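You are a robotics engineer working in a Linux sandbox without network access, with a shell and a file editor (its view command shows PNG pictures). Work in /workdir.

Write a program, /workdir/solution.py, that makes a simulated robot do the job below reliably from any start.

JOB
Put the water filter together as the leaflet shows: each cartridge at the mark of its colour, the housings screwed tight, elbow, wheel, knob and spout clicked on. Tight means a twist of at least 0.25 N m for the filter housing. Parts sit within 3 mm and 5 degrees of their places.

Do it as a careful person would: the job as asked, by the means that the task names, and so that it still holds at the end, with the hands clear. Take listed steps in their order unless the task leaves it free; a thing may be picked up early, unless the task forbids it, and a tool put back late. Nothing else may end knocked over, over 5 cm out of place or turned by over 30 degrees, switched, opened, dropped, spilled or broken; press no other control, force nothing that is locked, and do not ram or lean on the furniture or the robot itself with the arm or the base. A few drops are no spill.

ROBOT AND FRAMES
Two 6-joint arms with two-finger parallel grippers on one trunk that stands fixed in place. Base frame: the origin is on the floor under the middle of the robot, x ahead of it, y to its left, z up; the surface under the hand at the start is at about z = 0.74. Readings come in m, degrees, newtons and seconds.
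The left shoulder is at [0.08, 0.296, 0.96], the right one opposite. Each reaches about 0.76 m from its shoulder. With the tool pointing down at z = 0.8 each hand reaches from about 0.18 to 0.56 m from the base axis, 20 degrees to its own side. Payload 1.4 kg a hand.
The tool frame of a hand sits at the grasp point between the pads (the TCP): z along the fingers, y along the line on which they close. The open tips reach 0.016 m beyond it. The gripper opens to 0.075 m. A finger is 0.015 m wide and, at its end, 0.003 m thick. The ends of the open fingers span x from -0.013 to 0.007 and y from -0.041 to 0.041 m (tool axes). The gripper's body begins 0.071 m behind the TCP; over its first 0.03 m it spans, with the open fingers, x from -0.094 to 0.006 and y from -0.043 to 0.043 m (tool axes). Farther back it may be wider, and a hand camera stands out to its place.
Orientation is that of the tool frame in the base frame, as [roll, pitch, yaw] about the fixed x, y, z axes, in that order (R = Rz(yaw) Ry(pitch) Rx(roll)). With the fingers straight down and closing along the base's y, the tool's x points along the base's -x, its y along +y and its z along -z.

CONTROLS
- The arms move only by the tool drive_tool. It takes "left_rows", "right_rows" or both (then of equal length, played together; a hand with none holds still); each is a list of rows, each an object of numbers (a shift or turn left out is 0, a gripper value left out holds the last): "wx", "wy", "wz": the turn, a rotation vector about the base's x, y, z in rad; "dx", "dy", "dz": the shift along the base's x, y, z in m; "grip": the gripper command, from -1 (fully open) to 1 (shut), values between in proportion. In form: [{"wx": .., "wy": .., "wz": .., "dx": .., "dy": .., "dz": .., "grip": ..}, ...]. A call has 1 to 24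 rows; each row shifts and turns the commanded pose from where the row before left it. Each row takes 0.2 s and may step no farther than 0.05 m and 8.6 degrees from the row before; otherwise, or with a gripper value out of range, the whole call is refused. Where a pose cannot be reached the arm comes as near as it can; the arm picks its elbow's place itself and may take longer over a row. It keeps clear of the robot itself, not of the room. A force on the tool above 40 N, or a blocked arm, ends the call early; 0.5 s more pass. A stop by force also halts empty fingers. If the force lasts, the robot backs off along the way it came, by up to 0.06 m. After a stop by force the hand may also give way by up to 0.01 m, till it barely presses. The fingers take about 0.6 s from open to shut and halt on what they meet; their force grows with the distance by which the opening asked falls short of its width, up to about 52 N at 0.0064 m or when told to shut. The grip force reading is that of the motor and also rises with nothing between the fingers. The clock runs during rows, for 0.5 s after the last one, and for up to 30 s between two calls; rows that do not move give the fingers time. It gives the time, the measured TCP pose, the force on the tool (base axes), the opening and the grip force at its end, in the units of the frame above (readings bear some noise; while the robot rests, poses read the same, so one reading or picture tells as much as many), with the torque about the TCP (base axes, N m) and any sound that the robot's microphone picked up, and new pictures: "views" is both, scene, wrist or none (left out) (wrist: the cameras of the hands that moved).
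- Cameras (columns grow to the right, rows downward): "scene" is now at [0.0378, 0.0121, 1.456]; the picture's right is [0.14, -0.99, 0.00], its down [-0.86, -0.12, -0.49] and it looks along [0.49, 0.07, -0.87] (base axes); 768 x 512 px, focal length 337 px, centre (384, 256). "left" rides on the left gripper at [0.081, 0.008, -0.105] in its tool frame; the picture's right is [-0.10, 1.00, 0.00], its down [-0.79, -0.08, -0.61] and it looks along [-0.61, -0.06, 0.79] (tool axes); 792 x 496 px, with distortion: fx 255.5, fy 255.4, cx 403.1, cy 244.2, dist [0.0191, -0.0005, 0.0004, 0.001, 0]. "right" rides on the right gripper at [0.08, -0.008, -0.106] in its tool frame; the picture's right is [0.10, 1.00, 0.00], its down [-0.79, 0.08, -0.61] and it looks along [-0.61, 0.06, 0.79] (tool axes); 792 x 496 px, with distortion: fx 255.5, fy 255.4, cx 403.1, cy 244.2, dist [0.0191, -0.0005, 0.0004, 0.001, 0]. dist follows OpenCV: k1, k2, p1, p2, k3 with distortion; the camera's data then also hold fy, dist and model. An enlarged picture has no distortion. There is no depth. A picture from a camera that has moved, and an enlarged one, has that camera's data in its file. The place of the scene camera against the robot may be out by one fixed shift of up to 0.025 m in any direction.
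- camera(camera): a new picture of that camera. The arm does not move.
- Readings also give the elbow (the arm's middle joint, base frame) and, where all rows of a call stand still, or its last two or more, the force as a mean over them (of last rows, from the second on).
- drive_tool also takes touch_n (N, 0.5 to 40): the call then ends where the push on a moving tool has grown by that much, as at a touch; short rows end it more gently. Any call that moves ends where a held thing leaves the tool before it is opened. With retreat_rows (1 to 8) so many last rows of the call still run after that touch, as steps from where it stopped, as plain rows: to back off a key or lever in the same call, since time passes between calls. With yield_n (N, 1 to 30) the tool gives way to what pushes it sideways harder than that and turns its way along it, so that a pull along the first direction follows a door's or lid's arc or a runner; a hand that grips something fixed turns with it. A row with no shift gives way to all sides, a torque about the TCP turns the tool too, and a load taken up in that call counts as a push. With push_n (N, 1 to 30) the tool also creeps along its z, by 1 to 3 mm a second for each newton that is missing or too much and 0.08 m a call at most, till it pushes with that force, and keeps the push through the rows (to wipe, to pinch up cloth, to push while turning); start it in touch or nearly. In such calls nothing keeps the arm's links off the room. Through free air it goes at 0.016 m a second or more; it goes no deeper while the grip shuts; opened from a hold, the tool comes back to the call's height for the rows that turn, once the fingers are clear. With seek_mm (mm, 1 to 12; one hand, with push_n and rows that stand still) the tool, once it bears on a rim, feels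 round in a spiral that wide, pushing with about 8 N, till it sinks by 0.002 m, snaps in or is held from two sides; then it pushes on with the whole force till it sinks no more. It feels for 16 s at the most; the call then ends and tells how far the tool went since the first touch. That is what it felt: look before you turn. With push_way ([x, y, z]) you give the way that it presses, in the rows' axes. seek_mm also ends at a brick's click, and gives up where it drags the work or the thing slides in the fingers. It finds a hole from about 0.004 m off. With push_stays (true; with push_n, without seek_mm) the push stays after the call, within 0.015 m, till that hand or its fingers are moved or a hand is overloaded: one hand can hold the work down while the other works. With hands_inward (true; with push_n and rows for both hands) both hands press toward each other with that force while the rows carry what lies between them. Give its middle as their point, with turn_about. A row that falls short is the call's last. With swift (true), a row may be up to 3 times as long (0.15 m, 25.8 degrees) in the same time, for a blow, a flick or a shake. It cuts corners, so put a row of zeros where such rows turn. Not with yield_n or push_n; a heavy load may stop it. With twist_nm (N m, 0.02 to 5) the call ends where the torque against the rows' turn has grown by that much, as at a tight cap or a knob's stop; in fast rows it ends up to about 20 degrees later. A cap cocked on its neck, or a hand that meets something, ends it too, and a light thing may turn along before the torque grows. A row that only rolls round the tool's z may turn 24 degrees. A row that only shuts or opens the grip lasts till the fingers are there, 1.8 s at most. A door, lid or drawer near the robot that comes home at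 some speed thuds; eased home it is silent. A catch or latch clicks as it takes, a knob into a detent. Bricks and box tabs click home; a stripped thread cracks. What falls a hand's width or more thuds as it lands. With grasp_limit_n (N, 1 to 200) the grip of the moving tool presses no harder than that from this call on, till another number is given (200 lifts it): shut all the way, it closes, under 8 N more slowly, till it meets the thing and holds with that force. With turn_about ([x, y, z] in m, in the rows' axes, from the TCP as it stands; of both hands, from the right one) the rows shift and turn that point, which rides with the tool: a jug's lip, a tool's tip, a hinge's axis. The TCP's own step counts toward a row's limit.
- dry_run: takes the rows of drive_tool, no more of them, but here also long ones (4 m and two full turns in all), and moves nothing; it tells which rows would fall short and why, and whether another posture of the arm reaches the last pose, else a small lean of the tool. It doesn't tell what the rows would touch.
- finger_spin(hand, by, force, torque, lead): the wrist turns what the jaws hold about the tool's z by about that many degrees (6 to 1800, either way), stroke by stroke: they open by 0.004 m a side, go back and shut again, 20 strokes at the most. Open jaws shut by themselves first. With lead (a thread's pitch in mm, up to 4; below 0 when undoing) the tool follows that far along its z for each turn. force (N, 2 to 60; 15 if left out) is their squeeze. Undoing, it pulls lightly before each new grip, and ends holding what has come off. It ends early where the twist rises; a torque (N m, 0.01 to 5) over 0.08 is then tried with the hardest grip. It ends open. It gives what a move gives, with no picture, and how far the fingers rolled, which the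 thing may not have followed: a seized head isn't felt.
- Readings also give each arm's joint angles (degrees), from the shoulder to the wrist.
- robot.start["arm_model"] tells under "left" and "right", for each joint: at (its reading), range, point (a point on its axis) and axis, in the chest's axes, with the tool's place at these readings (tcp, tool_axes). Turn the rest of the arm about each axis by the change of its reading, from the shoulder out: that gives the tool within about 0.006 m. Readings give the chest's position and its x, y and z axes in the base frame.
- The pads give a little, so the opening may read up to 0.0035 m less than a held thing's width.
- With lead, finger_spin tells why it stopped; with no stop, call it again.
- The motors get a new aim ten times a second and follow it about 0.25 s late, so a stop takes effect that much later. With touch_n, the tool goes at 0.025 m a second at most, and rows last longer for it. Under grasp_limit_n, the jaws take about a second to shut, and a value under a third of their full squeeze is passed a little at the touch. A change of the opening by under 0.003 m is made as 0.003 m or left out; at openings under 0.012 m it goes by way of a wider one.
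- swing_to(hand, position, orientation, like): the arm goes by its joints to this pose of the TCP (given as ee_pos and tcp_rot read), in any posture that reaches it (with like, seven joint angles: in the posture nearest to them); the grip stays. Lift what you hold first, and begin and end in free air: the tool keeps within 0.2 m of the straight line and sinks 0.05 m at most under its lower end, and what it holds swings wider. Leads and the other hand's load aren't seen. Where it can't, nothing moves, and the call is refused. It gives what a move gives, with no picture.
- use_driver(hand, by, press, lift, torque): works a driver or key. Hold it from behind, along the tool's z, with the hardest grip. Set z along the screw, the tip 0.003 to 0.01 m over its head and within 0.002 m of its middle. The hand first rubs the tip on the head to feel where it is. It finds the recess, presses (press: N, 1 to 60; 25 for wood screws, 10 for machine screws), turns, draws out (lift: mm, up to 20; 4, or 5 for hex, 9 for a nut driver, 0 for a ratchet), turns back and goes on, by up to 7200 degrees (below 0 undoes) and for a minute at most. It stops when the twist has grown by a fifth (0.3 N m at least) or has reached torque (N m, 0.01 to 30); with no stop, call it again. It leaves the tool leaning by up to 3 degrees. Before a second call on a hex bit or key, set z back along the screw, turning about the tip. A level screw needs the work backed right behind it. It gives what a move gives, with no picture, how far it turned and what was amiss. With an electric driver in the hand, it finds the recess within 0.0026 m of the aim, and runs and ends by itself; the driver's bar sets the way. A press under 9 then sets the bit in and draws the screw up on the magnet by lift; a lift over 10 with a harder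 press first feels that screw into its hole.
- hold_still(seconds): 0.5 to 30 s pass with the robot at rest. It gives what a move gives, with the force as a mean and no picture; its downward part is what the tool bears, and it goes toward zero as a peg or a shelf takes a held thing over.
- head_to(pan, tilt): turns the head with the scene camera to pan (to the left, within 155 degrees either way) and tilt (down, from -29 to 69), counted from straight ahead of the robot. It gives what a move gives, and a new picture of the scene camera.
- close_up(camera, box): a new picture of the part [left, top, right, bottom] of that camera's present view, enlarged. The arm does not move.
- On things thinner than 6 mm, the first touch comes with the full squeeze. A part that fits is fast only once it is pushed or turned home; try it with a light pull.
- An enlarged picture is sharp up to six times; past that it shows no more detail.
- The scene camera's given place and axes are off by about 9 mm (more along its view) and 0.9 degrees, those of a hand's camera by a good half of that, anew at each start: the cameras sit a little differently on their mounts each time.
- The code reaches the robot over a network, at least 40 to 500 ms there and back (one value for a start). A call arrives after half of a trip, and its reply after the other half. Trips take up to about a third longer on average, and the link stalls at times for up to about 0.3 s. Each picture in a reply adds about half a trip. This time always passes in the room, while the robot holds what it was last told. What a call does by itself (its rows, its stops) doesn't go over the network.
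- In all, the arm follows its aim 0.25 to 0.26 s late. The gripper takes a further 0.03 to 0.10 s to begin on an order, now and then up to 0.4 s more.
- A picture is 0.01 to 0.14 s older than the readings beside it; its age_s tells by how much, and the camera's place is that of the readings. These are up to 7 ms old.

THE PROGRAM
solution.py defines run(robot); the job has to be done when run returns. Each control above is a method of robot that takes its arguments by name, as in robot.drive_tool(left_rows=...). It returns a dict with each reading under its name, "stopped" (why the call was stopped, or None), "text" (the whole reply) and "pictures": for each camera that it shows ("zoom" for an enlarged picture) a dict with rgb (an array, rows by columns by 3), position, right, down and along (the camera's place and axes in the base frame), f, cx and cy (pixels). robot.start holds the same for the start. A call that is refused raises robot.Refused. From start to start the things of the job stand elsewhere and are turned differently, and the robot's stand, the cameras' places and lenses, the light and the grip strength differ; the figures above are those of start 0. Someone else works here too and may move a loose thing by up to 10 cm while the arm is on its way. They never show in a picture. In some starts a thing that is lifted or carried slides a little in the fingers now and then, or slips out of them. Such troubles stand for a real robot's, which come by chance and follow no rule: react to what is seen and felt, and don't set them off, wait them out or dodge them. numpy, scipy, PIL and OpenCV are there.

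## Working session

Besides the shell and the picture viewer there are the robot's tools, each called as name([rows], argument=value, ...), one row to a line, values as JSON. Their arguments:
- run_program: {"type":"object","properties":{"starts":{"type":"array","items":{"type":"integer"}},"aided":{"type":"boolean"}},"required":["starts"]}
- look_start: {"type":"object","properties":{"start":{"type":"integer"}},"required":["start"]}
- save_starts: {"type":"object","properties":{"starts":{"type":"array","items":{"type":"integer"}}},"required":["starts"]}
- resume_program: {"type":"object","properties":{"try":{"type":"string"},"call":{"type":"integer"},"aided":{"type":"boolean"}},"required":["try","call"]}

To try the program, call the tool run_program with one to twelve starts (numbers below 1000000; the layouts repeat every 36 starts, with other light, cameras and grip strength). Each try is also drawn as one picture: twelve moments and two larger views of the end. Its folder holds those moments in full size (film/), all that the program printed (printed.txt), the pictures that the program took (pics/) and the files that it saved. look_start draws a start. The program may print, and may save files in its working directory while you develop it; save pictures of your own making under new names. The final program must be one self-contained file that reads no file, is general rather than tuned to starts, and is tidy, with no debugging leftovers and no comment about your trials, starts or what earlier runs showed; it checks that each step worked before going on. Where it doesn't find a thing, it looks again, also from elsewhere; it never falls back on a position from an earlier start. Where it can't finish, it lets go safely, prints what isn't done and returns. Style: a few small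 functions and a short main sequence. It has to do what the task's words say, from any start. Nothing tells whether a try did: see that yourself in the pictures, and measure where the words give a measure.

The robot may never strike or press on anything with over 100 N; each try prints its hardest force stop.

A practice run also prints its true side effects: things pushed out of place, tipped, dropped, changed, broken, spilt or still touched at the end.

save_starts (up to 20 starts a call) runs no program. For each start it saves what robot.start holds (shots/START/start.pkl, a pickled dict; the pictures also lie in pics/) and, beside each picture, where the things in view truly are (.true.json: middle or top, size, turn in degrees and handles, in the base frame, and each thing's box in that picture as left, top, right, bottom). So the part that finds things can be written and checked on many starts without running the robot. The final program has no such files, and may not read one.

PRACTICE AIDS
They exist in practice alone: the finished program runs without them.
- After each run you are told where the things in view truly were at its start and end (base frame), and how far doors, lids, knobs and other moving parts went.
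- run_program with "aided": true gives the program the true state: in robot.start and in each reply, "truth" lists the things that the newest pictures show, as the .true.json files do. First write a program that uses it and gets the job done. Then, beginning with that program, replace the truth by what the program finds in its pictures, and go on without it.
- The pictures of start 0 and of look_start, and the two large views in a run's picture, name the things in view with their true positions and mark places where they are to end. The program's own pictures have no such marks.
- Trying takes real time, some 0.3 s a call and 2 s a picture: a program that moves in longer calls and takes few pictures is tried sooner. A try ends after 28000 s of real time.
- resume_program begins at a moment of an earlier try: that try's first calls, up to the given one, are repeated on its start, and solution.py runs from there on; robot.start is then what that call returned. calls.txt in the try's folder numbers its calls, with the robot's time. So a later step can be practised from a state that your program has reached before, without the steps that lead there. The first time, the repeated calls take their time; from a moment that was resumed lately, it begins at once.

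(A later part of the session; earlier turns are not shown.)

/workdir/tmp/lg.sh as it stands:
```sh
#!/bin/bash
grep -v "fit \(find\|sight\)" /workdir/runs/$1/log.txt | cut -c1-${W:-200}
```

run_program(starts=[238,239,240,241,242,243,244,245,246,247,248,249])

```text
start 238: the program ran to its end; ended at 2183 s after 1164 calls; force stops 0; side effects: none; picture: runs/034_start238/film.png
truly, at the start (base frame, m): filter base middle [0.503, 0.05, 0.769], turned -89.0 degrees; sealing ring middle [0.291, 0.151, 0.756], turned -68.0 degrees; sediment cartridge middle [0.553, 0.405, 0.785], turned -98.0 degrees; sealing ring middle [0.324, 0.067, 0.756], turned -68.0 degrees; carbon cartridge middle [0.486, 0.441, 0.785], turned -94.0 degrees; sealing ring middle [0.358, -0.017, 0.756], turned -68.0 degrees; mineral cartridge middle [0.506, 0.511, 0.785], turned -48.0 degrees; filter housing middle [0.358, -0.218, 0.768], turned 2.0 degrees; filter housing middle [0.258, -0.389, 0.768], turned 154.0 degrees; filter housing middle [0.472, -0.412, 0.768], turned -133.0 degrees; inlet elbow middle [0.505, 0.342, 0.749], turned 39.0 degrees; month wheel middle [0.384, 0.313, 0.746], turned 175.0 degrees; flow knob middle [0.359, -0.107, 0.751], turned 28.0 degrees; swan neck spout middle [0.538, -0.281, 0.829], turned 13.0 degrees; seal rest middle [0.324, 0.067, 0.747], turned -68.0 degrees; spout block middle [0.529, -0.24, 0.757], turned -77.0 degrees
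truly, at the end (base frame, m): filter base middle [0.503, 0.05, 0.769], turned -89.0 degrees; sealing ring middle [0.502, 0.15, 0.777], turned -129.0 degrees; sediment cartridge middle [0.502, 0.15, 0.82], turned -131.0 degrees; sealing ring middle [0.502, 0.066, 0.777], turned -142.0 degrees; carbon cartridge middle [0.503, 0.065, 0.82], turned -140.0 degrees; sealing ring middle [0.504, -0.021, 0.777], turned -172.0 degrees; mineral cartridge middle [0.505, -0.02, 0.82], turned -70.0 degrees; filter housing middle [0.501, 0.15, 0.839], turned -168.0 degrees; filter housing middle [0.504, -0.02, 0.839], turned -179.0 degrees; filter housing middle [0.503, 0.065, 0.839], turned -138.0 degrees; inlet elbow middle [0.528, 0.228, 0.792], turned -89.0 degrees; month wheel middle [0.472, 0.22, 0.782], turned -125.0 degrees; flow knob middle [0.478, -0.11, 0.786], turned -13.0 degrees; swan neck spout middle [0.498, -0.11, 0.86], turned -89.0 degrees
The water filter is put together. setbacks 0

start 239: the program ran to its end; ended at 1941 s after 1163 calls; force stops 0; side effects: none; picture: runs/034_start239/film.png
truly, at the start (base frame, m): filter base middle [0.479, 0.04, 0.769], turned -84.0 degrees; sealing ring middle [0.276, 0.141, 0.756], turned -71.0 degrees; sediment cartridge middle [0.476, 0.353, 0.785], turned -179.0 degrees; sealing ring middle [0.306, 0.056, 0.756], turned -71.0 degrees; carbon cartridge middle [0.509, 0.462, 0.785], turned -133.0 degrees; sealing ring middle [0.336, -0.029, 0.756], turned -71.0 degrees; mineral cartridge middle [0.348, 0.392, 0.785], turned -76.0 degrees; filter housing middle [0.385, -0.259, 0.768], turned -9.0 degrees; filter housing middle [0.305, -0.401, 0.768], turned 120.0 degrees; filter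 housing middle [0.416, -0.426, 0.768], turned -79.0 degrees; inlet elbow middle [0.372, 0.29, 0.749], turned -45.0 degrees; month wheel middle [0.337, 0.233, 0.746], turned 178.0 degrees; flow knob middle [0.343, -0.112, 0.751], turned -10.0 degrees; swan neck spout middle [0.65, -0.186, 0.829], turned 1.0 degrees; seal rest middle [0.306, 0.056, 0.747], turned -71.0 degrees; spout block middle [0.648, -0.144, 0.757], turned -89.0 degrees
truly, at the end (base frame, m): filter base middle [0.478, 0.04, 0.769], turned -84.0 degrees; sealing ring middle [0.469, 0.139, 0.777], turned -83.0 degrees; sediment cartridge middle [0.468, 0.14, 0.82], turned 155.0 degrees; sealing ring middle [0.477, 0.056, 0.777], turned -132.0 degrees; carbon cartridge middle [0.477, 0.055, 0.82], turned 178.0 degrees; sealing ring middle [0.485, -0.03, 0.777], turned -173.0 degrees; mineral cartridge middle [0.485, -0.03, 0.82], turned -126.0 degrees; filter housing middle [0.469, 0.14, 0.839], turned -164.0 degrees; filter housing middle [0.485, -0.029, 0.839], turned -94.0 degrees; filter housing middle [0.477, 0.055, 0.839], turned 127.0 degrees; inlet elbow middle [0.489, 0.219, 0.792], turned -84.0 degrees; month wheel middle [0.434, 0.207, 0.782], turned -107.0 degrees; flow knob middle [0.466, -0.122, 0.786], turned -43.0 degrees; swan neck spout middle [0.486, -0.12, 0.86], turned -85.0 degrees
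The water filter is put together. setbacks 1

start 240: the program ran to its end; ended at 1691 s after 1236 calls; force stops 0; side effects: none; picture: runs/034_start240/film.png
truly, at the start (base frame, m): filter base middle [0.505, 0.122, 0.769], turned -90.0 degrees; sealing ring middle [0.314, 0.301, 0.756], turned -79.0 degrees; sediment cartridge middle [0.631, 0.337, 0.785], turned -49.0 degrees; sealing ring middle [0.331, 0.213, 0.756], turned -79.0 degrees; carbon cartridge middle [0.526, 0.542, 0.785], turned -122.0 degrees; sealing ring middle [0.348, 0.124, 0.756], turned -79.0 degrees; mineral cartridge middle [0.39, 0.6, 0.785], turned -64.0 degrees; filter housing middle [0.452, -0.185, 0.768], turned -158.0 degrees; filter housing middle [0.326, -0.305, 0.768], turned 119.0 degrees; filter housing middle [0.46, -0.323, 0.768], turned -143.0 degrees; inlet elbow middle [0.425, 0.466, 0.749], turned -169.0 degrees; month wheel middle [0.313, 0.425, 0.746], turned -141.0 degrees; flow knob middle [0.324, 0.006, 0.751], turned 85.0 degrees; swan neck spout middle [0.626, -0.201, 0.829], turned -17.0 degrees; seal rest middle [0.331, 0.213, 0.747], turned -79.0 degrees; spout block middle [0.638, -0.16, 0.757], turned -107.0 degrees
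truly, at the end (base frame, m): filter base middle [0.505, 0.122, 0.769], turned -90.0 degrees; sealing ring middle [0.506, 0.222, 0.777], turned -20.0 degrees; sediment cartridge middle [0.505, 0.222, 0.82], turned -65.0 degrees; sealing ring middle [0.504, 0.136, 0.777], turned -4.0 degrees; carbon cartridge middle [0.505, 0.137, 0.82], turned -166.0 degrees; sealing ring middle [0.505, 0.051, 0.777], turned -36.0 degrees; mineral cartridge middle [0.505, 0.052, 0.82], turned -132.0 degrees; filter housing middle [0.505, 0.222, 0.839], turned 160.0 degrees; filter housing middle [0.505, 0.052, 0.839], turned -158.0 degrees; filter housing middle [0.505, 0.137, 0.839], turned -141.0 degrees; inlet elbow middle [0.533, 0.299, 0.792], turned -90.0 degrees; month wheel middle [0.477, 0.292, 0.782], turned -105.0 degrees; flow knob middle [0.477, -0.038, 0.786], turned 59.0 degrees; swan neck spout middle [0.497, -0.038, 0.86], turned -90.0 degrees
The water filter is put together. setbacks 1

start 241: the program ran to its end; ended at 1952 s after 1173 calls; force stops 0; side effects: none; picture: runs/034_start241/film.png
truly, at the start (base frame, m): filter base middle [0.517, 0.134, 0.769], turned -83.0 degrees; sealing ring middle [0.36, 0.268, 0.756], turned -105.0 degrees; sediment cartridge middle [0.611, 0.381, 0.785], turned -94.0 degrees; sealing ring middle [0.336, 0.181, 0.756], turned -105.0 degrees; carbon cartridge middle [0.531, 0.547, 0.785], turned -18.0 degrees; sealing ring middle [0.313, 0.094, 0.756], turned -105.0 degrees; mineral cartridge middle [0.468, 0.383, 0.785], turned -36.0 degrees; filter housing middle [0.455, -0.148, 0.768], turned 90.0 degrees; filter housing middle [0.309, -0.153, 0.768], turned 0.0 degrees; filter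 housing middle [0.366, -0.301, 0.768], turned -86.0 degrees; inlet elbow middle [0.47, 0.513, 0.749], turned 144.0 degrees; month wheel middle [0.382, 0.389, 0.746], turned -94.0 degrees; flow knob middle [0.368, -0.052, 0.751], turned -55.0 degrees; swan neck spout middle [0.55, -0.217, 0.829], turned -12.0 degrees; seal rest middle [0.336, 0.181, 0.747], turned -105.0 degrees; spout block middle [0.559, -0.176, 0.757], turned -102.0 degrees
truly, at the end (base frame, m): filter base middle [0.517, 0.134, 0.769], turned -83.0 degrees; sealing ring middle [0.505, 0.233, 0.777], turned -13.0 degrees; sediment cartridge middle [0.505, 0.233, 0.82], turned -109.0 degrees; sealing ring middle [0.515, 0.149, 0.777], turned 2.0 degrees; carbon cartridge middle [0.514, 0.149, 0.82], turned -63.0 degrees; sealing ring middle [0.525, 0.064, 0.777], turned -102.0 degrees; mineral cartridge middle [0.525, 0.064, 0.82], turned -74.0 degrees; filter housing middle [0.515, 0.149, 0.839], turned -153.0 degrees; filter housing middle [0.505, 0.233, 0.839], turned -162.0 degrees; filter housing middle [0.525, 0.065, 0.839], turned -151.0 degrees; inlet elbow middle [0.523, 0.313, 0.792], turned -83.0 degrees; month wheel middle [0.469, 0.299, 0.782], turned -40.0 degrees; flow knob middle [0.508, -0.028, 0.786], turned -62.0 degrees; swan neck spout middle [0.528, -0.025, 0.86], turned -83.0 degrees
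The water filter is put together. setbacks 0

start 242: the program ran to its end; ended at 1756 s after 1240 calls; force stops 0; side effects: none; picture: runs/034_start242/film.png
truly, at the start (base frame, m): filter base middle [0.586, 0.104, 0.769], turned -91.0 degrees; sealing ring middle [0.446, 0.107, 0.756], turned -82.0 degrees; sediment cartridge middle [0.545, 0.374, 0.785], turned -13.0 degrees; sealing ring middle [0.459, 0.018, 0.756], turned -82.0 degrees; carbon cartridge middle [0.622, 0.474, 0.785], turned 72.0 degrees; sealing ring middle [0.472, -0.071, 0.756], turned -82.0 degrees; mineral cartridge middle [0.517, 0.461, 0.785], turned -149.0 degrees; filter housing middle [0.56, -0.192, 0.768], turned 21.0 degrees; filter housing middle [0.421, -0.221, 0.768], turned -60.0 degrees; filter housing middle [0.658, -0.352, 0.768], turned -149.0 degrees; inlet elbow middle [0.484, 0.365, 0.749], turned 165.0 degrees; month wheel middle [0.41, 0.251, 0.746], turned -110.0 degrees; flow knob middle [0.378, -0.019, 0.751], turned -12.0 degrees; swan neck spout middle [0.762, -0.234, 0.829], turned 6.0 degrees; seal rest middle [0.459, 0.018, 0.747], turned -82.0 degrees
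truly, at the end (base frame, m): filter base middle [0.585, 0.104, 0.769], turned -90.0 degrees; sealing ring middle [0.586, 0.204, 0.777], turned -95.0 degrees; sediment cartridge middle [0.586, 0.203, 0.82], turned -34.0 degrees; sealing ring middle [0.585, 0.118, 0.777], turned -107.0 degrees; carbon cartridge middle [0.586, 0.118, 0.82], turned 41.0 degrees; sealing ring middle [0.585, 0.034, 0.777], turned -60.0 degrees; mineral cartridge middle [0.585, 0.033, 0.82], turned 163.0 degrees; filter housing middle [0.585, 0.118, 0.839], turned -140.0 degrees; filter housing middle [0.586, 0.203, 0.839], turned -169.0 degrees; filter housing middle [0.585, 0.034, 0.839], turned -88.0 degrees; inlet elbow middle [0.615, 0.281, 0.792], turned -91.0 degrees; month wheel middle [0.558, 0.274, 0.782], turned -150.0 degrees; flow knob middle [0.556, -0.056, 0.786], turned -29.0 degrees; swan neck spout middle [0.577, -0.056, 0.86], turned -90.0 degrees
The water filter is put together. setbacks 0

start 243: the program ran to its end; ended at 1637 s after 1143 calls; force stops 0; side effects: none; picture: runs/034_start243/film.png
truly, at the start (base frame, m): filter base middle [0.557, 0.12, 0.769], turned 97.0 degrees; sealing ring middle [0.366, 0.161, 0.756], turned -105.0 degrees; sediment cartridge middle [0.679, 0.411, 0.785], turned -112.0 degrees; sealing ring middle [0.342, 0.074, 0.756], turned -105.0 degrees; carbon cartridge middle [0.593, 0.496, 0.785], turned -45.0 degrees; sealing ring middle [0.319, -0.012, 0.756], turned -105.0 degrees; mineral cartridge middle [0.566, 0.372, 0.785], turned 134.0 degrees; filter housing middle [0.413, -0.186, 0.8], turned -111.0 degrees; filter housing middle [0.413, -0.321, 0.768], turned -18.0 degrees; filter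 housing middle [0.565, -0.31, 0.768], turned 132.0 degrees; inlet elbow middle [0.353, 0.43, 0.749], turned 174.0 degrees; month wheel middle [0.337, 0.289, 0.746], turned 148.0 degrees; flow knob middle [0.367, -0.109, 0.751], turned 55.0 degrees; swan neck spout middle [0.695, -0.188, 0.829], turned 7.0 degrees; seal rest middle [0.342, 0.074, 0.747], turned -105.0 degrees; spout block middle [0.689, -0.146, 0.757], turned -83.0 degrees
truly, at the end (base frame, m): filter base middle [0.557, 0.12, 0.769], turned 97.0 degrees; sealing ring middle [0.549, 0.19, 0.777], turned -99.0 degrees; sediment cartridge middle [0.568, 0.021, 0.82], turned -127.0 degrees; sealing ring middle [0.558, 0.105, 0.777], turned -101.0 degrees; carbon cartridge middle [0.558, 0.106, 0.82], turned -85.0 degrees; sealing ring middle [0.569, 0.022, 0.777], turned -144.0 degrees; mineral cartridge middle [0.549, 0.19, 0.82], turned 117.0 degrees; filter housing middle [0.549, 0.19, 0.839], turned -79.0 degrees; filter housing middle [0.559, 0.105, 0.839], turned -177.0 degrees; filter housing middle [0.569, 0.021, 0.839], turned -90.0 degrees; inlet elbow middle [0.55, -0.059, 0.792], turned 96.0 degrees; month wheel middle [0.605, -0.045, 0.782], turned 160.0 degrees; flow knob middle [0.566, 0.282, 0.786], turned 106.0 degrees; swan neck spout middle [0.546, 0.28, 0.86], turned 96.0 degrees
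The water filter is put together. setbacks 0

start 244: the program ran to its end; ended at 1701 s after 1223 calls; force stops 0; side effects: none; picture: runs/034_start244/film.png
truly, at the start (base frame, m): filter base middle [0.55, 0.1, 0.769], turned -90.0 degrees; sealing ring middle [0.319, 0.183, 0.756], turned -81.0 degrees; sediment cartridge middle [0.598, 0.341, 0.785], turned 31.0 degrees; sealing ring middle [0.333, 0.094, 0.756], turned -81.0 degrees; carbon cartridge middle [0.699, 0.382, 0.785], turned -151.0 degrees; sealing ring middle [0.346, 0.005, 0.756], turned -81.0 degrees; mineral cartridge middle [0.349, 0.523, 0.785], turned -34.0 degrees; filter housing middle [0.459, -0.169, 0.768], turned 9.0 degrees; filter housing middle [0.348, -0.318, 0.768], turned -8.0 degrees; filter housing middle [0.548, -0.423, 0.768], turned 159.0 degrees; inlet elbow middle [0.431, 0.279, 0.749], turned -89.0 degrees; month wheel middle [0.309, 0.344, 0.746], turned -137.0 degrees; flow knob middle [0.428, -0.068, 0.751], turned 4.0 degrees; swan neck spout middle [0.62, -0.215, 0.829], turned 4.0 degrees; seal rest middle [0.333, 0.094, 0.747], turned -81.0 degrees; spout block middle [0.616, -0.173, 0.757], turned -86.0 degrees
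truly, at the end (base frame, m): filter base middle [0.55, 0.1, 0.769], turned -90.0 degrees; sealing ring middle [0.549, 0.199, 0.777], turned 0.0 degrees; sediment cartridge middle [0.549, 0.2, 0.82], turned 19.0 degrees; sealing ring middle [0.55, 0.114, 0.777], turned 9.0 degrees; carbon cartridge middle [0.549, 0.115, 0.82], turned -169.0 degrees; sealing ring middle [0.549, 0.03, 0.777], turned -46.0 degrees; mineral cartridge middle [0.549, 0.03, 0.82], turned -46.0 degrees; filter housing middle [0.55, 0.2, 0.839], turned -165.0 degrees; filter housing middle [0.55, 0.115, 0.839], turned -167.0 degrees; filter housing middle [0.55, 0.03, 0.839], turned -94.0 degrees; inlet elbow middle [0.578, 0.277, 0.792], turned -90.0 degrees; month wheel middle [0.522, 0.27, 0.782], turned -86.0 degrees; flow knob middle [0.522, -0.06, 0.786], turned -5.0 degrees; swan neck spout middle [0.543, -0.06, 0.86], turned -89.0 degrees
The water filter is put together. setbacks 2

start 245: the program ran to its end; ended at 1657 s after 1215 calls; force stops 0; side effects: none; picture: runs/034_start245/film.png
truly, at the start (base frame, m): filter base middle [0.468, -0.012, 0.769], turned 77.0 degrees; sealing ring middle [0.249, 0.092, 0.756], turned -91.0 degrees; sediment cartridge middle [0.473, 0.274, 0.785], turned -4.0 degrees; sealing ring middle [0.247, 0.002, 0.756], turned -91.0 degrees; carbon cartridge middle [0.396, 0.434, 0.785], turned 105.0 degrees; sealing ring middle [0.245, -0.088, 0.756], turned -91.0 degrees; mineral cartridge middle [0.278, 0.354, 0.785], turned -39.0 degrees; filter housing middle [0.392, -0.299, 0.768], turned -96.0 degrees; filter housing middle [0.245, -0.305, 0.768], turned 137.0 degrees; filter housing middle [0.361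, -0.438, 0.768], turned -20.0 degrees; inlet elbow middle [0.297, 0.212, 0.749], turned -68.0 degrees; month wheel middle [0.218, 0.211, 0.746], turned -24.0 degrees; flow knob middle [0.319, -0.118, 0.751], turned 17.0 degrees; swan neck spout middle [0.503, -0.361, 0.829], turned 2.0 degrees; seal rest middle [0.247, 0.002, 0.747], turned -91.0 degrees; spout block middle [0.501, -0.319, 0.757], turned -88.0 degrees
truly, at the end (base frame, m): filter base middle [0.468, -0.013, 0.769], turned 77.0 degrees; sealing ring middle [0.483, 0.057, 0.777], turned -160.0 degrees; sediment cartridge middle [0.446, -0.111, 0.82], turned -45.0 degrees; sealing ring middle [0.465, -0.027, 0.777], turned -31.0 degrees; carbon cartridge middle [0.464, -0.027, 0.82], turned 62.0 degrees; sealing ring middle [0.446, -0.11, 0.777], turned 127.0 degrees; mineral cartridge middle [0.483, 0.056, 0.82], turned -139.0 degrees; filter housing middle [0.483, 0.056, 0.839], turned -130.0 degrees; filter housing middle [0.464, -0.027, 0.839], turned -157.0 degrees; filter housing middle [0.446, -0.11, 0.839], turned -160.0 degrees; inlet elbow middle [0.402, -0.179, 0.792], turned 76.0 degrees; month wheel middle [0.458, -0.185, 0.782], turned -48.0 degrees; flow knob middle [0.53, 0.138, 0.786], turned 56.0 degrees; swan neck spout middle [0.51, 0.142, 0.86], turned 77.0 degrees
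The water filter is put together. setbacks 1

start 246: the program ran to its end; ended at 1608 s after 1204 calls; force stops 0; side effects: none; picture: runs/034_start246/film.png
truly, at the start (base frame, m): filter base middle [0.495, 0.142, 0.769], turned -90.0 degrees; sealing ring middle [0.305, 0.284, 0.756], turned -90.0 degrees; sediment cartridge middle [0.634, 0.305, 0.785], turned -79.0 degrees; sealing ring middle [0.304, 0.194, 0.756], turned -90.0 degrees; carbon cartridge middle [0.641, 0.511, 0.785], turned 49.0 degrees; sealing ring middle [0.304, 0.104, 0.756], turned -90.0 degrees; mineral cartridge middle [0.347, 0.445, 0.785], turned 110.0 degrees; filter housing middle [0.343, -0.168, 0.768], turned 171.0 degrees; filter housing middle [0.301, -0.343, 0.768], turned 147.0 degrees; filter housing middle [0.473, -0.309, 0.768], turned -94.0 degrees; inlet elbow middle [0.523, 0.399, 0.749], turned 162.0 degrees; month wheel middle [0.381, 0.379, 0.746], turned -1.0 degrees; flow knob middle [0.263, -0.071, 0.751], turned -61.0 degrees; swan neck spout middle [0.564, -0.203, 0.829], turned 18.0 degrees; seal rest middle [0.304, 0.194, 0.747], turned -90.0 degrees; spout block middle [0.551, -0.163, 0.757], turned -72.0 degrees
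truly, at the end (base frame, m): filter base middle [0.495, 0.142, 0.769], turned -90.0 degrees; sealing ring middle [0.495, 0.242, 0.777], turned -45.0 degrees; sediment cartridge middle [0.495, 0.242, 0.82], turned -82.0 degrees; sealing ring middle [0.495, 0.157, 0.777], turned -30.0 degrees; carbon cartridge middle [0.495, 0.157, 0.82], turned 11.0 degrees; sealing ring middle [0.496, 0.072, 0.777], turned -7.0 degrees; mineral cartridge middle [0.496, 0.072, 0.82], turned 50.0 degrees; filter housing middle [0.495, 0.242, 0.839], turned 91.0 degrees; filter housing middle [0.496, 0.072, 0.839], turned -155.0 degrees; filter housing middle [0.495, 0.157, 0.839], turned -149.0 degrees; inlet elbow middle [0.522, 0.319, 0.792], turned -90.0 degrees; month wheel middle [0.466, 0.312, 0.782], turned 46.0 degrees; flow knob middle [0.468, -0.018, 0.786], turned -22.0 degrees; swan neck spout middle [0.489, -0.018, 0.86], turned -90.0 degrees
The water filter is put together. setbacks 0

start 247: the program ran to its end; ended at 1834 s after 1230 calls; force stops 0; side effects: none; picture: runs/034_start247/film.png
truly, at the start (base frame, m): filter base middle [0.556, 0.16, 0.769], turned -97.0 degrees; sealing ring middle [0.334, 0.238, 0.756], turned -89.0 degrees; sediment cartridge middle [0.518, 0.451, 0.785], turned -113.0 degrees; sealing ring middle [0.335, 0.148, 0.756], turned -89.0 degrees; carbon cartridge middle [0.456, 0.542, 0.785], turned -173.0 degrees; sealing ring middle [0.337, 0.058, 0.756], turned -89.0 degrees; mineral cartridge middle [0.377, 0.54, 0.785], turned -38.0 degrees; filter housing middle [0.45, -0.127, 0.768], turned 146.0 degrees; filter housing middle [0.31, -0.249, 0.768], turned -160.0 degrees; filter housing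 middle [0.509, -0.268, 0.768], turned 96.0 degrees; inlet elbow middle [0.419, 0.324, 0.749], turned 93.0 degrees; month wheel middle [0.342, 0.322, 0.746], turned 33.0 degrees; flow knob middle [0.393, -0.035, 0.751], turned -18.0 degrees; swan neck spout middle [0.614, -0.164, 0.829], turned 13.0 degrees; seal rest middle [0.335, 0.148, 0.747], turned -89.0 degrees
truly, at the end (base frame, m): filter base middle [0.556, 0.16, 0.769], turned -97.0 degrees; sealing ring middle [0.569, 0.259, 0.777], turned -98.0 degrees; sediment cartridge middle [0.569, 0.259, 0.82], turned -132.0 degrees; sealing ring middle [0.558, 0.175, 0.777], turned -103.0 degrees; carbon cartridge middle [0.558, 0.175, 0.82], turned 142.0 degrees; sealing ring middle [0.547, 0.091, 0.777], turned -53.0 degrees; mineral cartridge middle [0.547, 0.091, 0.82], turned -101.0 degrees; filter housing middle [0.569, 0.26, 0.839], turned 96.0 degrees; filter housing middle [0.558, 0.175, 0.839], turned -138.0 degrees; filter housing middle [0.547, 0.091, 0.839], turned -60.0 degrees; inlet elbow middle [0.606, 0.333, 0.792], turned -98.0 degrees; month wheel middle [0.55, 0.333, 0.782], turned 146.0 degrees; flow knob middle [0.508, 0.005, 0.786], turned -21.0 degrees; swan neck spout middle [0.528, 0.003, 0.86], turned -98.0 degrees
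The water filter is put together. setbacks 1

start 248: the program ran to its end; ended at 538 s after 483 calls; force stops 0; side effects: none; picture: runs/034_start248/film.png
truly, at the start (base frame, m): filter base middle [0.62, 0.054, 0.769], turned 84.0 degrees; sealing ring middle [0.469, 0.072, 0.756], turned -84.0 degrees; sediment cartridge middle [0.626, 0.365, 0.785], turned -110.0 degrees; sealing ring middle [0.478, -0.017, 0.756], turned -84.0 degrees; carbon cartridge middle [0.657, 0.471, 0.785], turned 108.0 degrees; sealing ring middle [0.487, -0.107, 0.756], turned -84.0 degrees; mineral cartridge middle [0.527, 0.335, 0.785], turned 100.0 degrees; filter housing middle [0.627, -0.212, 0.8], turned -77.0 degrees; filter housing middle [0.407, -0.329, 0.768], turned 169.0 degrees; filter housing middle [0.525, -0.353, 0.768], turned 34.0 degrees; inlet elbow middle [0.491, 0.206, 0.749], turned 128.0 degrees; month wheel middle [0.481, 0.278, 0.746], turned -151.0 degrees; flow knob middle [0.336, -0.155, 0.751], turned -115.0 degrees; swan neck spout middle [0.73, -0.299, 0.829], turned 9.0 degrees; seal rest middle [0.478, -0.017, 0.747], turned -84.0 degrees; spout block middle [0.724, -0.257, 0.757], turned -81.0 degrees
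truly, at the end (base frame, m): filter base middle [0.62, 0.054, 0.769], turned 84.0 degrees; sealing ring middle [0.619, 0.037, 0.795], turned -51.0 degrees; sediment cartridge middle [0.626, 0.365, 0.785], turned -110.0 degrees; sealing ring middle [0.619, 0.039, 0.786], turned -110.0 degrees; carbon cartridge middle [0.657, 0.471, 0.785], turned 108.0 degrees; sealing ring middle [0.611, -0.046, 0.777], turned -71.0 degrees; mineral cartridge middle [0.527, 0.335, 0.785], turned 100.0 degrees; filter housing middle [0.627, -0.212, 0.8], turned -77.0 degrees; filter housing middle [0.407, -0.329, 0.768], turned 169.0 degrees; filter housing middle [0.525, -0.353, 0.768], turned 34.0 degrees; inlet elbow middle [0.491, 0.206, 0.749], turned 128.0 degrees; month wheel middle [0.481, 0.278, 0.746], turned -151.0 degrees; flow knob middle [0.336, -0.155, 0.751], turned -115.0 degrees; swan neck spout middle [0.73, -0.299, 0.829], turned 9.0 degrees
Stopped: the ring is not where it was.
Not mounted: ring, ring, housing, housing, housing, white cartridge, black cartridge, green cartridge, wheel, knob, spout, elbow setbacks 7

start 249: the program ran to its end; ended at 846 s after 671 calls; force stops 0; side effects: none; picture: runs/034_start249/film.png
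truly, at the start (base frame, m): filter base middle [0.611, 0.028, 0.769], turned 87.0 degrees; sealing ring middle [0.478, 0.185, 0.756], turned -107.0 degrees; sediment cartridge middle [0.636, 0.266, 0.785], turned -95.0 degrees; sealing ring middle [0.452, 0.099, 0.756], turned -107.0 degrees; carbon cartridge middle [0.627, 0.409, 0.785], turned -48.0 degrees; sealing ring middle [0.426, 0.013, 0.756], turned -107.0 degrees; mineral cartridge middle [0.494, 0.464, 0.785], turned 47.0 degrees; filter housing middle [0.521, -0.257, 0.768], turned 107.0 degrees; filter housing middle [0.387, -0.28, 0.768], turned 26.0 degrees; filter housing middle [0.503, -0.441, 0.768], turned -155.0 degrees; inlet elbow middle [0.533, 0.336, 0.749], turned 35.0 degrees; month wheel middle [0.386, 0.312, 0.746], turned 145.0 degrees; flow knob middle [0.47, -0.099, 0.751], turned 9.0 degrees; swan neck spout middle [0.72, -0.301, 0.829], turned 32.0 degrees; seal rest middle [0.452, 0.099, 0.747], turned -107.0 degrees
truly, at the end (base frame, m): filter base middle [0.611, 0.028, 0.769], turned 87.0 degrees; sealing ring middle [0.613, 0.092, 0.788], turned -102.0 degrees; sediment cartridge middle [0.636, 0.266, 0.785], turned -95.0 degrees; sealing ring middle [0.611, 0.014, 0.777], turned -113.0 degrees; carbon cartridge middle [0.627, 0.409, 0.785], turned -48.0 degrees; sealing ring middle [0.606, -0.072, 0.777], turned -153.0 degrees; mineral cartridge middle [0.494, 0.464, 0.785], turned 47.0 degrees; filter housing middle [0.521, -0.257, 0.768], turned 107.0 degrees; filter housing middle [0.387, -0.28, 0.768], turned 26.0 degrees; filter housing middle [0.503, -0.441, 0.768], turned -155.0 degrees; inlet elbow middle [0.533, 0.336, 0.749], turned 35.0 degrees; month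 wheel middle [0.386, 0.312, 0.746], turned 145.0 degrees; flow knob middle [0.47, -0.099, 0.751], turned 9.0 degrees; swan neck spout middle [0.72, -0.301, 0.829], turned 32.0 degrees
Stopped: the ring hangs on its neck.
Not mounted: ring, housing, housing, housing, white cartridge, black cartridge, green cartridge, wheel, knob, spout, elbow setbacks 7
```

```bash
cd /workdir && ls && wc -l src/*.py && W=170 tmp/lg.sh 034_start248 | grep -v "  fit" | head -150
```

```text
__pycache__
exp
kin.py
mk.sh
old
pics
runs
shots
solution.py
src
src_bak1
src_bak2
src_bak3
src_bak4
src_bak5
src_bak6
src_old_1613
start0
tmp
  190 src/arm.py
  171 src/geom.py
  396 src/job.py
  217 src/parts.py
  220 src/plan.py
  192 src/survey.py
  333 src/vision.py
  295 src/work.py
 2014 total
[2 9s] gone [] [] ['base', 'leaflet', 'seal rest', 'spout block', 'ring', 'ring', 'ring', 'housing', 'housing', 'housing', 'white cartridge', 'black cartridge', 'green ca
[130 158s] marks [[0.43, 0.14, -0.15], [-0.79, 0.15, -0.13], [-0.22, -0.39, -0.5]]
[130 158s] checkpoint 0 call 130
[130 158s] === STEP 0 ring
[139 158s] shifted housing [ 3.48 -9.22  0.81]
[146 158s] take ring right h16 l41 [  0.  -27.4   2. ]
[154 174s] gripped ring 2.3 err [-2.66  0.83  0.34]
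[157 178s] bring True h20 l41 [ 0.59 -0.05  0.79]
[165 183s] lined up off [ 0.07 -0.58  4.84] tilt [-0.14 -0.35  0.04] F [-5.8 -2.3  0.9] M [0.   0.   0.02] w 2.3
[167 185s] hovers off [-0.3  -0.42  0.15] tilt [ 0.09 -0.14  0.07] F [-1.9 -0.7 -0.6] M [ 0.04 -0.03  0.01] w 2.3
[172 189s] inspected off [-0.97  0.34  0.78] tilt [-0.43 -0.43 -0.  ] F [-0.3 -1.  -2.1] M [ 0.03 -0.07  0.03] w 13.3
[172 189s] checkpoint 1 call 172
[172 189s] === STEP 1 ring
[187 189s] take ring left h5 l41 [ 0.  27.4  2. ]
[197 214s] gripped ring 2.3 err [-0.34  0.07 -0.27]
[200 218s] bring True h-20 l40 [0.6  0.04 0.8 ]
[208 222s] lined up off [ 1.08 -1.82  5.87] tilt [-0.43  0.39  0.24] F [ 0.2 -0.1  1. ] M [0.01 0.01 0.01] w 2.3
[209 224s] hovers off [ 0.75 -0.1  -0.83] tilt [0.11 0.09 0.18] F [-1.9  0.2 -0.6] M [-0.05  0.02  0.  ] w 2.3
[214 227s] inspected off [ 0.84  0.79 10.33] tilt [ 21.76   0.67 116.94] F [ 2.3 -2.   0.2] M [ 0.02  0.04 -0.01] w 13.3
[214 227s] push down left h-19 l30
[218 232s] SETBACK Setback('the left arm cannot reach there') ['persist', 'mount', 'lay', 'push_down', 'settle', 'glide']
[239 241s] gone ['ring'] ['ring'] []
[241 244s] find ring no fit
[245 247s] take ring left h-57 l40 [ 0.  27.4  2. ]
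[254 262s] gripped ring 2.3 err [-1.7   0.74  0.33]
[257 266s] bring True h-20 l40 [0.6  0.03 0.8 ]
[265 271s] lined up off [-0.01 -0.78  4.5 ] tilt [-0.8  -0.43  0.09] F [-0.3 -0.9  0.8] M [0.03 0.   0.03] w 2.3
[266 272s] hovers off [-0.19  0.23  0.48] tilt [-0.07  0.01  0.07] F [ 0.2 -0.3  1.9] M [ 0.02  0.06 -0.01] w 2.3
[271 276s] inspected off [-1.9   0.76 18.91] tilt [4.11 1.6  0.  ] F [ 3.9 -1.4  0.1] M [ 0.03 -0.04 -0.01] w 13.3
[271 276s] push down left h-29 l30
[275 280s] SETBACK Setback('the left arm cannot reach there') ['persist', 'mount', 'lay', 'push_down', 'settle', 'glide']
[284 289s] shifted ring [8.64 0.65 7.86]
[296 289s] gone ['ring'] ['ring'] []
[298 293s] find ring no fit
[300 294s] find ring no fit
[303 296s] find ring no fit
[308 308s] take ring left h-44 l50 [  0.  -27.4   2. ]
[312 318s] SETBACK Setback('the ring is not where it was') ['persist', 'mount', 'lay', 'fetch', 'pick', 'take', 'approach', 'look']
[333 326s] gone ['ring'] ['ring'] []
[335 330s] find ring no fit
[337 332s] find ring no fit
[339 333s] find ring no fit
[343 340s] find ring no fit
[346 350s] find ring no fit
[349 361s] find ring no fit
[352 372s] find ring no fit
[353 377s] take ring left h-44 l50 [  0.  -27.4   2. ]
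[357 386s] SETBACK Setback('the ring is not where it was') ['persist', 'mount', 'lay', 'fetch', 'pick', 'take', 'approach', 'look']
[378 395s] gone ['ring'] ['ring'] []
[380 399s] find ring no fit
[382 400s] find ring no fit
[385 402s] find ring no fit
[392 419s] find ring no fit
[395 430s] find ring no fit
[399 440s] find ring no fit
[400 446s] take ring left h-44 l50 [  0.  -27.4   2. ]
[404 455s] SETBACK Setback('the ring is not where it was') ['persist', 'mount', 'lay', 'fetch', 'pick', 'take', 'approach', 'look']
[425 464s] gone ['ring'] ['ring'] []
[427 468s] find ring no fit
[429 469s] find ring no fit
[432 471s] find ring no fit
[437 483s] take ring left h-44 l50 [  0.  -27.4   2. ]
[441 492s] SETBACK Setback('the ring is not where it was') ['persist', 'mount', 'lay', 'fetch', 'pick', 'take', 'approach', 'look']
[462 501s] gone ['ring'] ['ring'] []
[464 505s] find ring no fit
[466 506s] find ring no fit
[468 508s] find ring no fit
[473 520s] take ring left h-44 l50 [  0.  -27.4   2. ]
[477 529s] SETBACK Setback('the ring is not where it was') ['persist', 'mount', 'lay', 'fetch', 'pick', 'take', 'approach', 'look']
[483 537s] cpu 80.761577418
```

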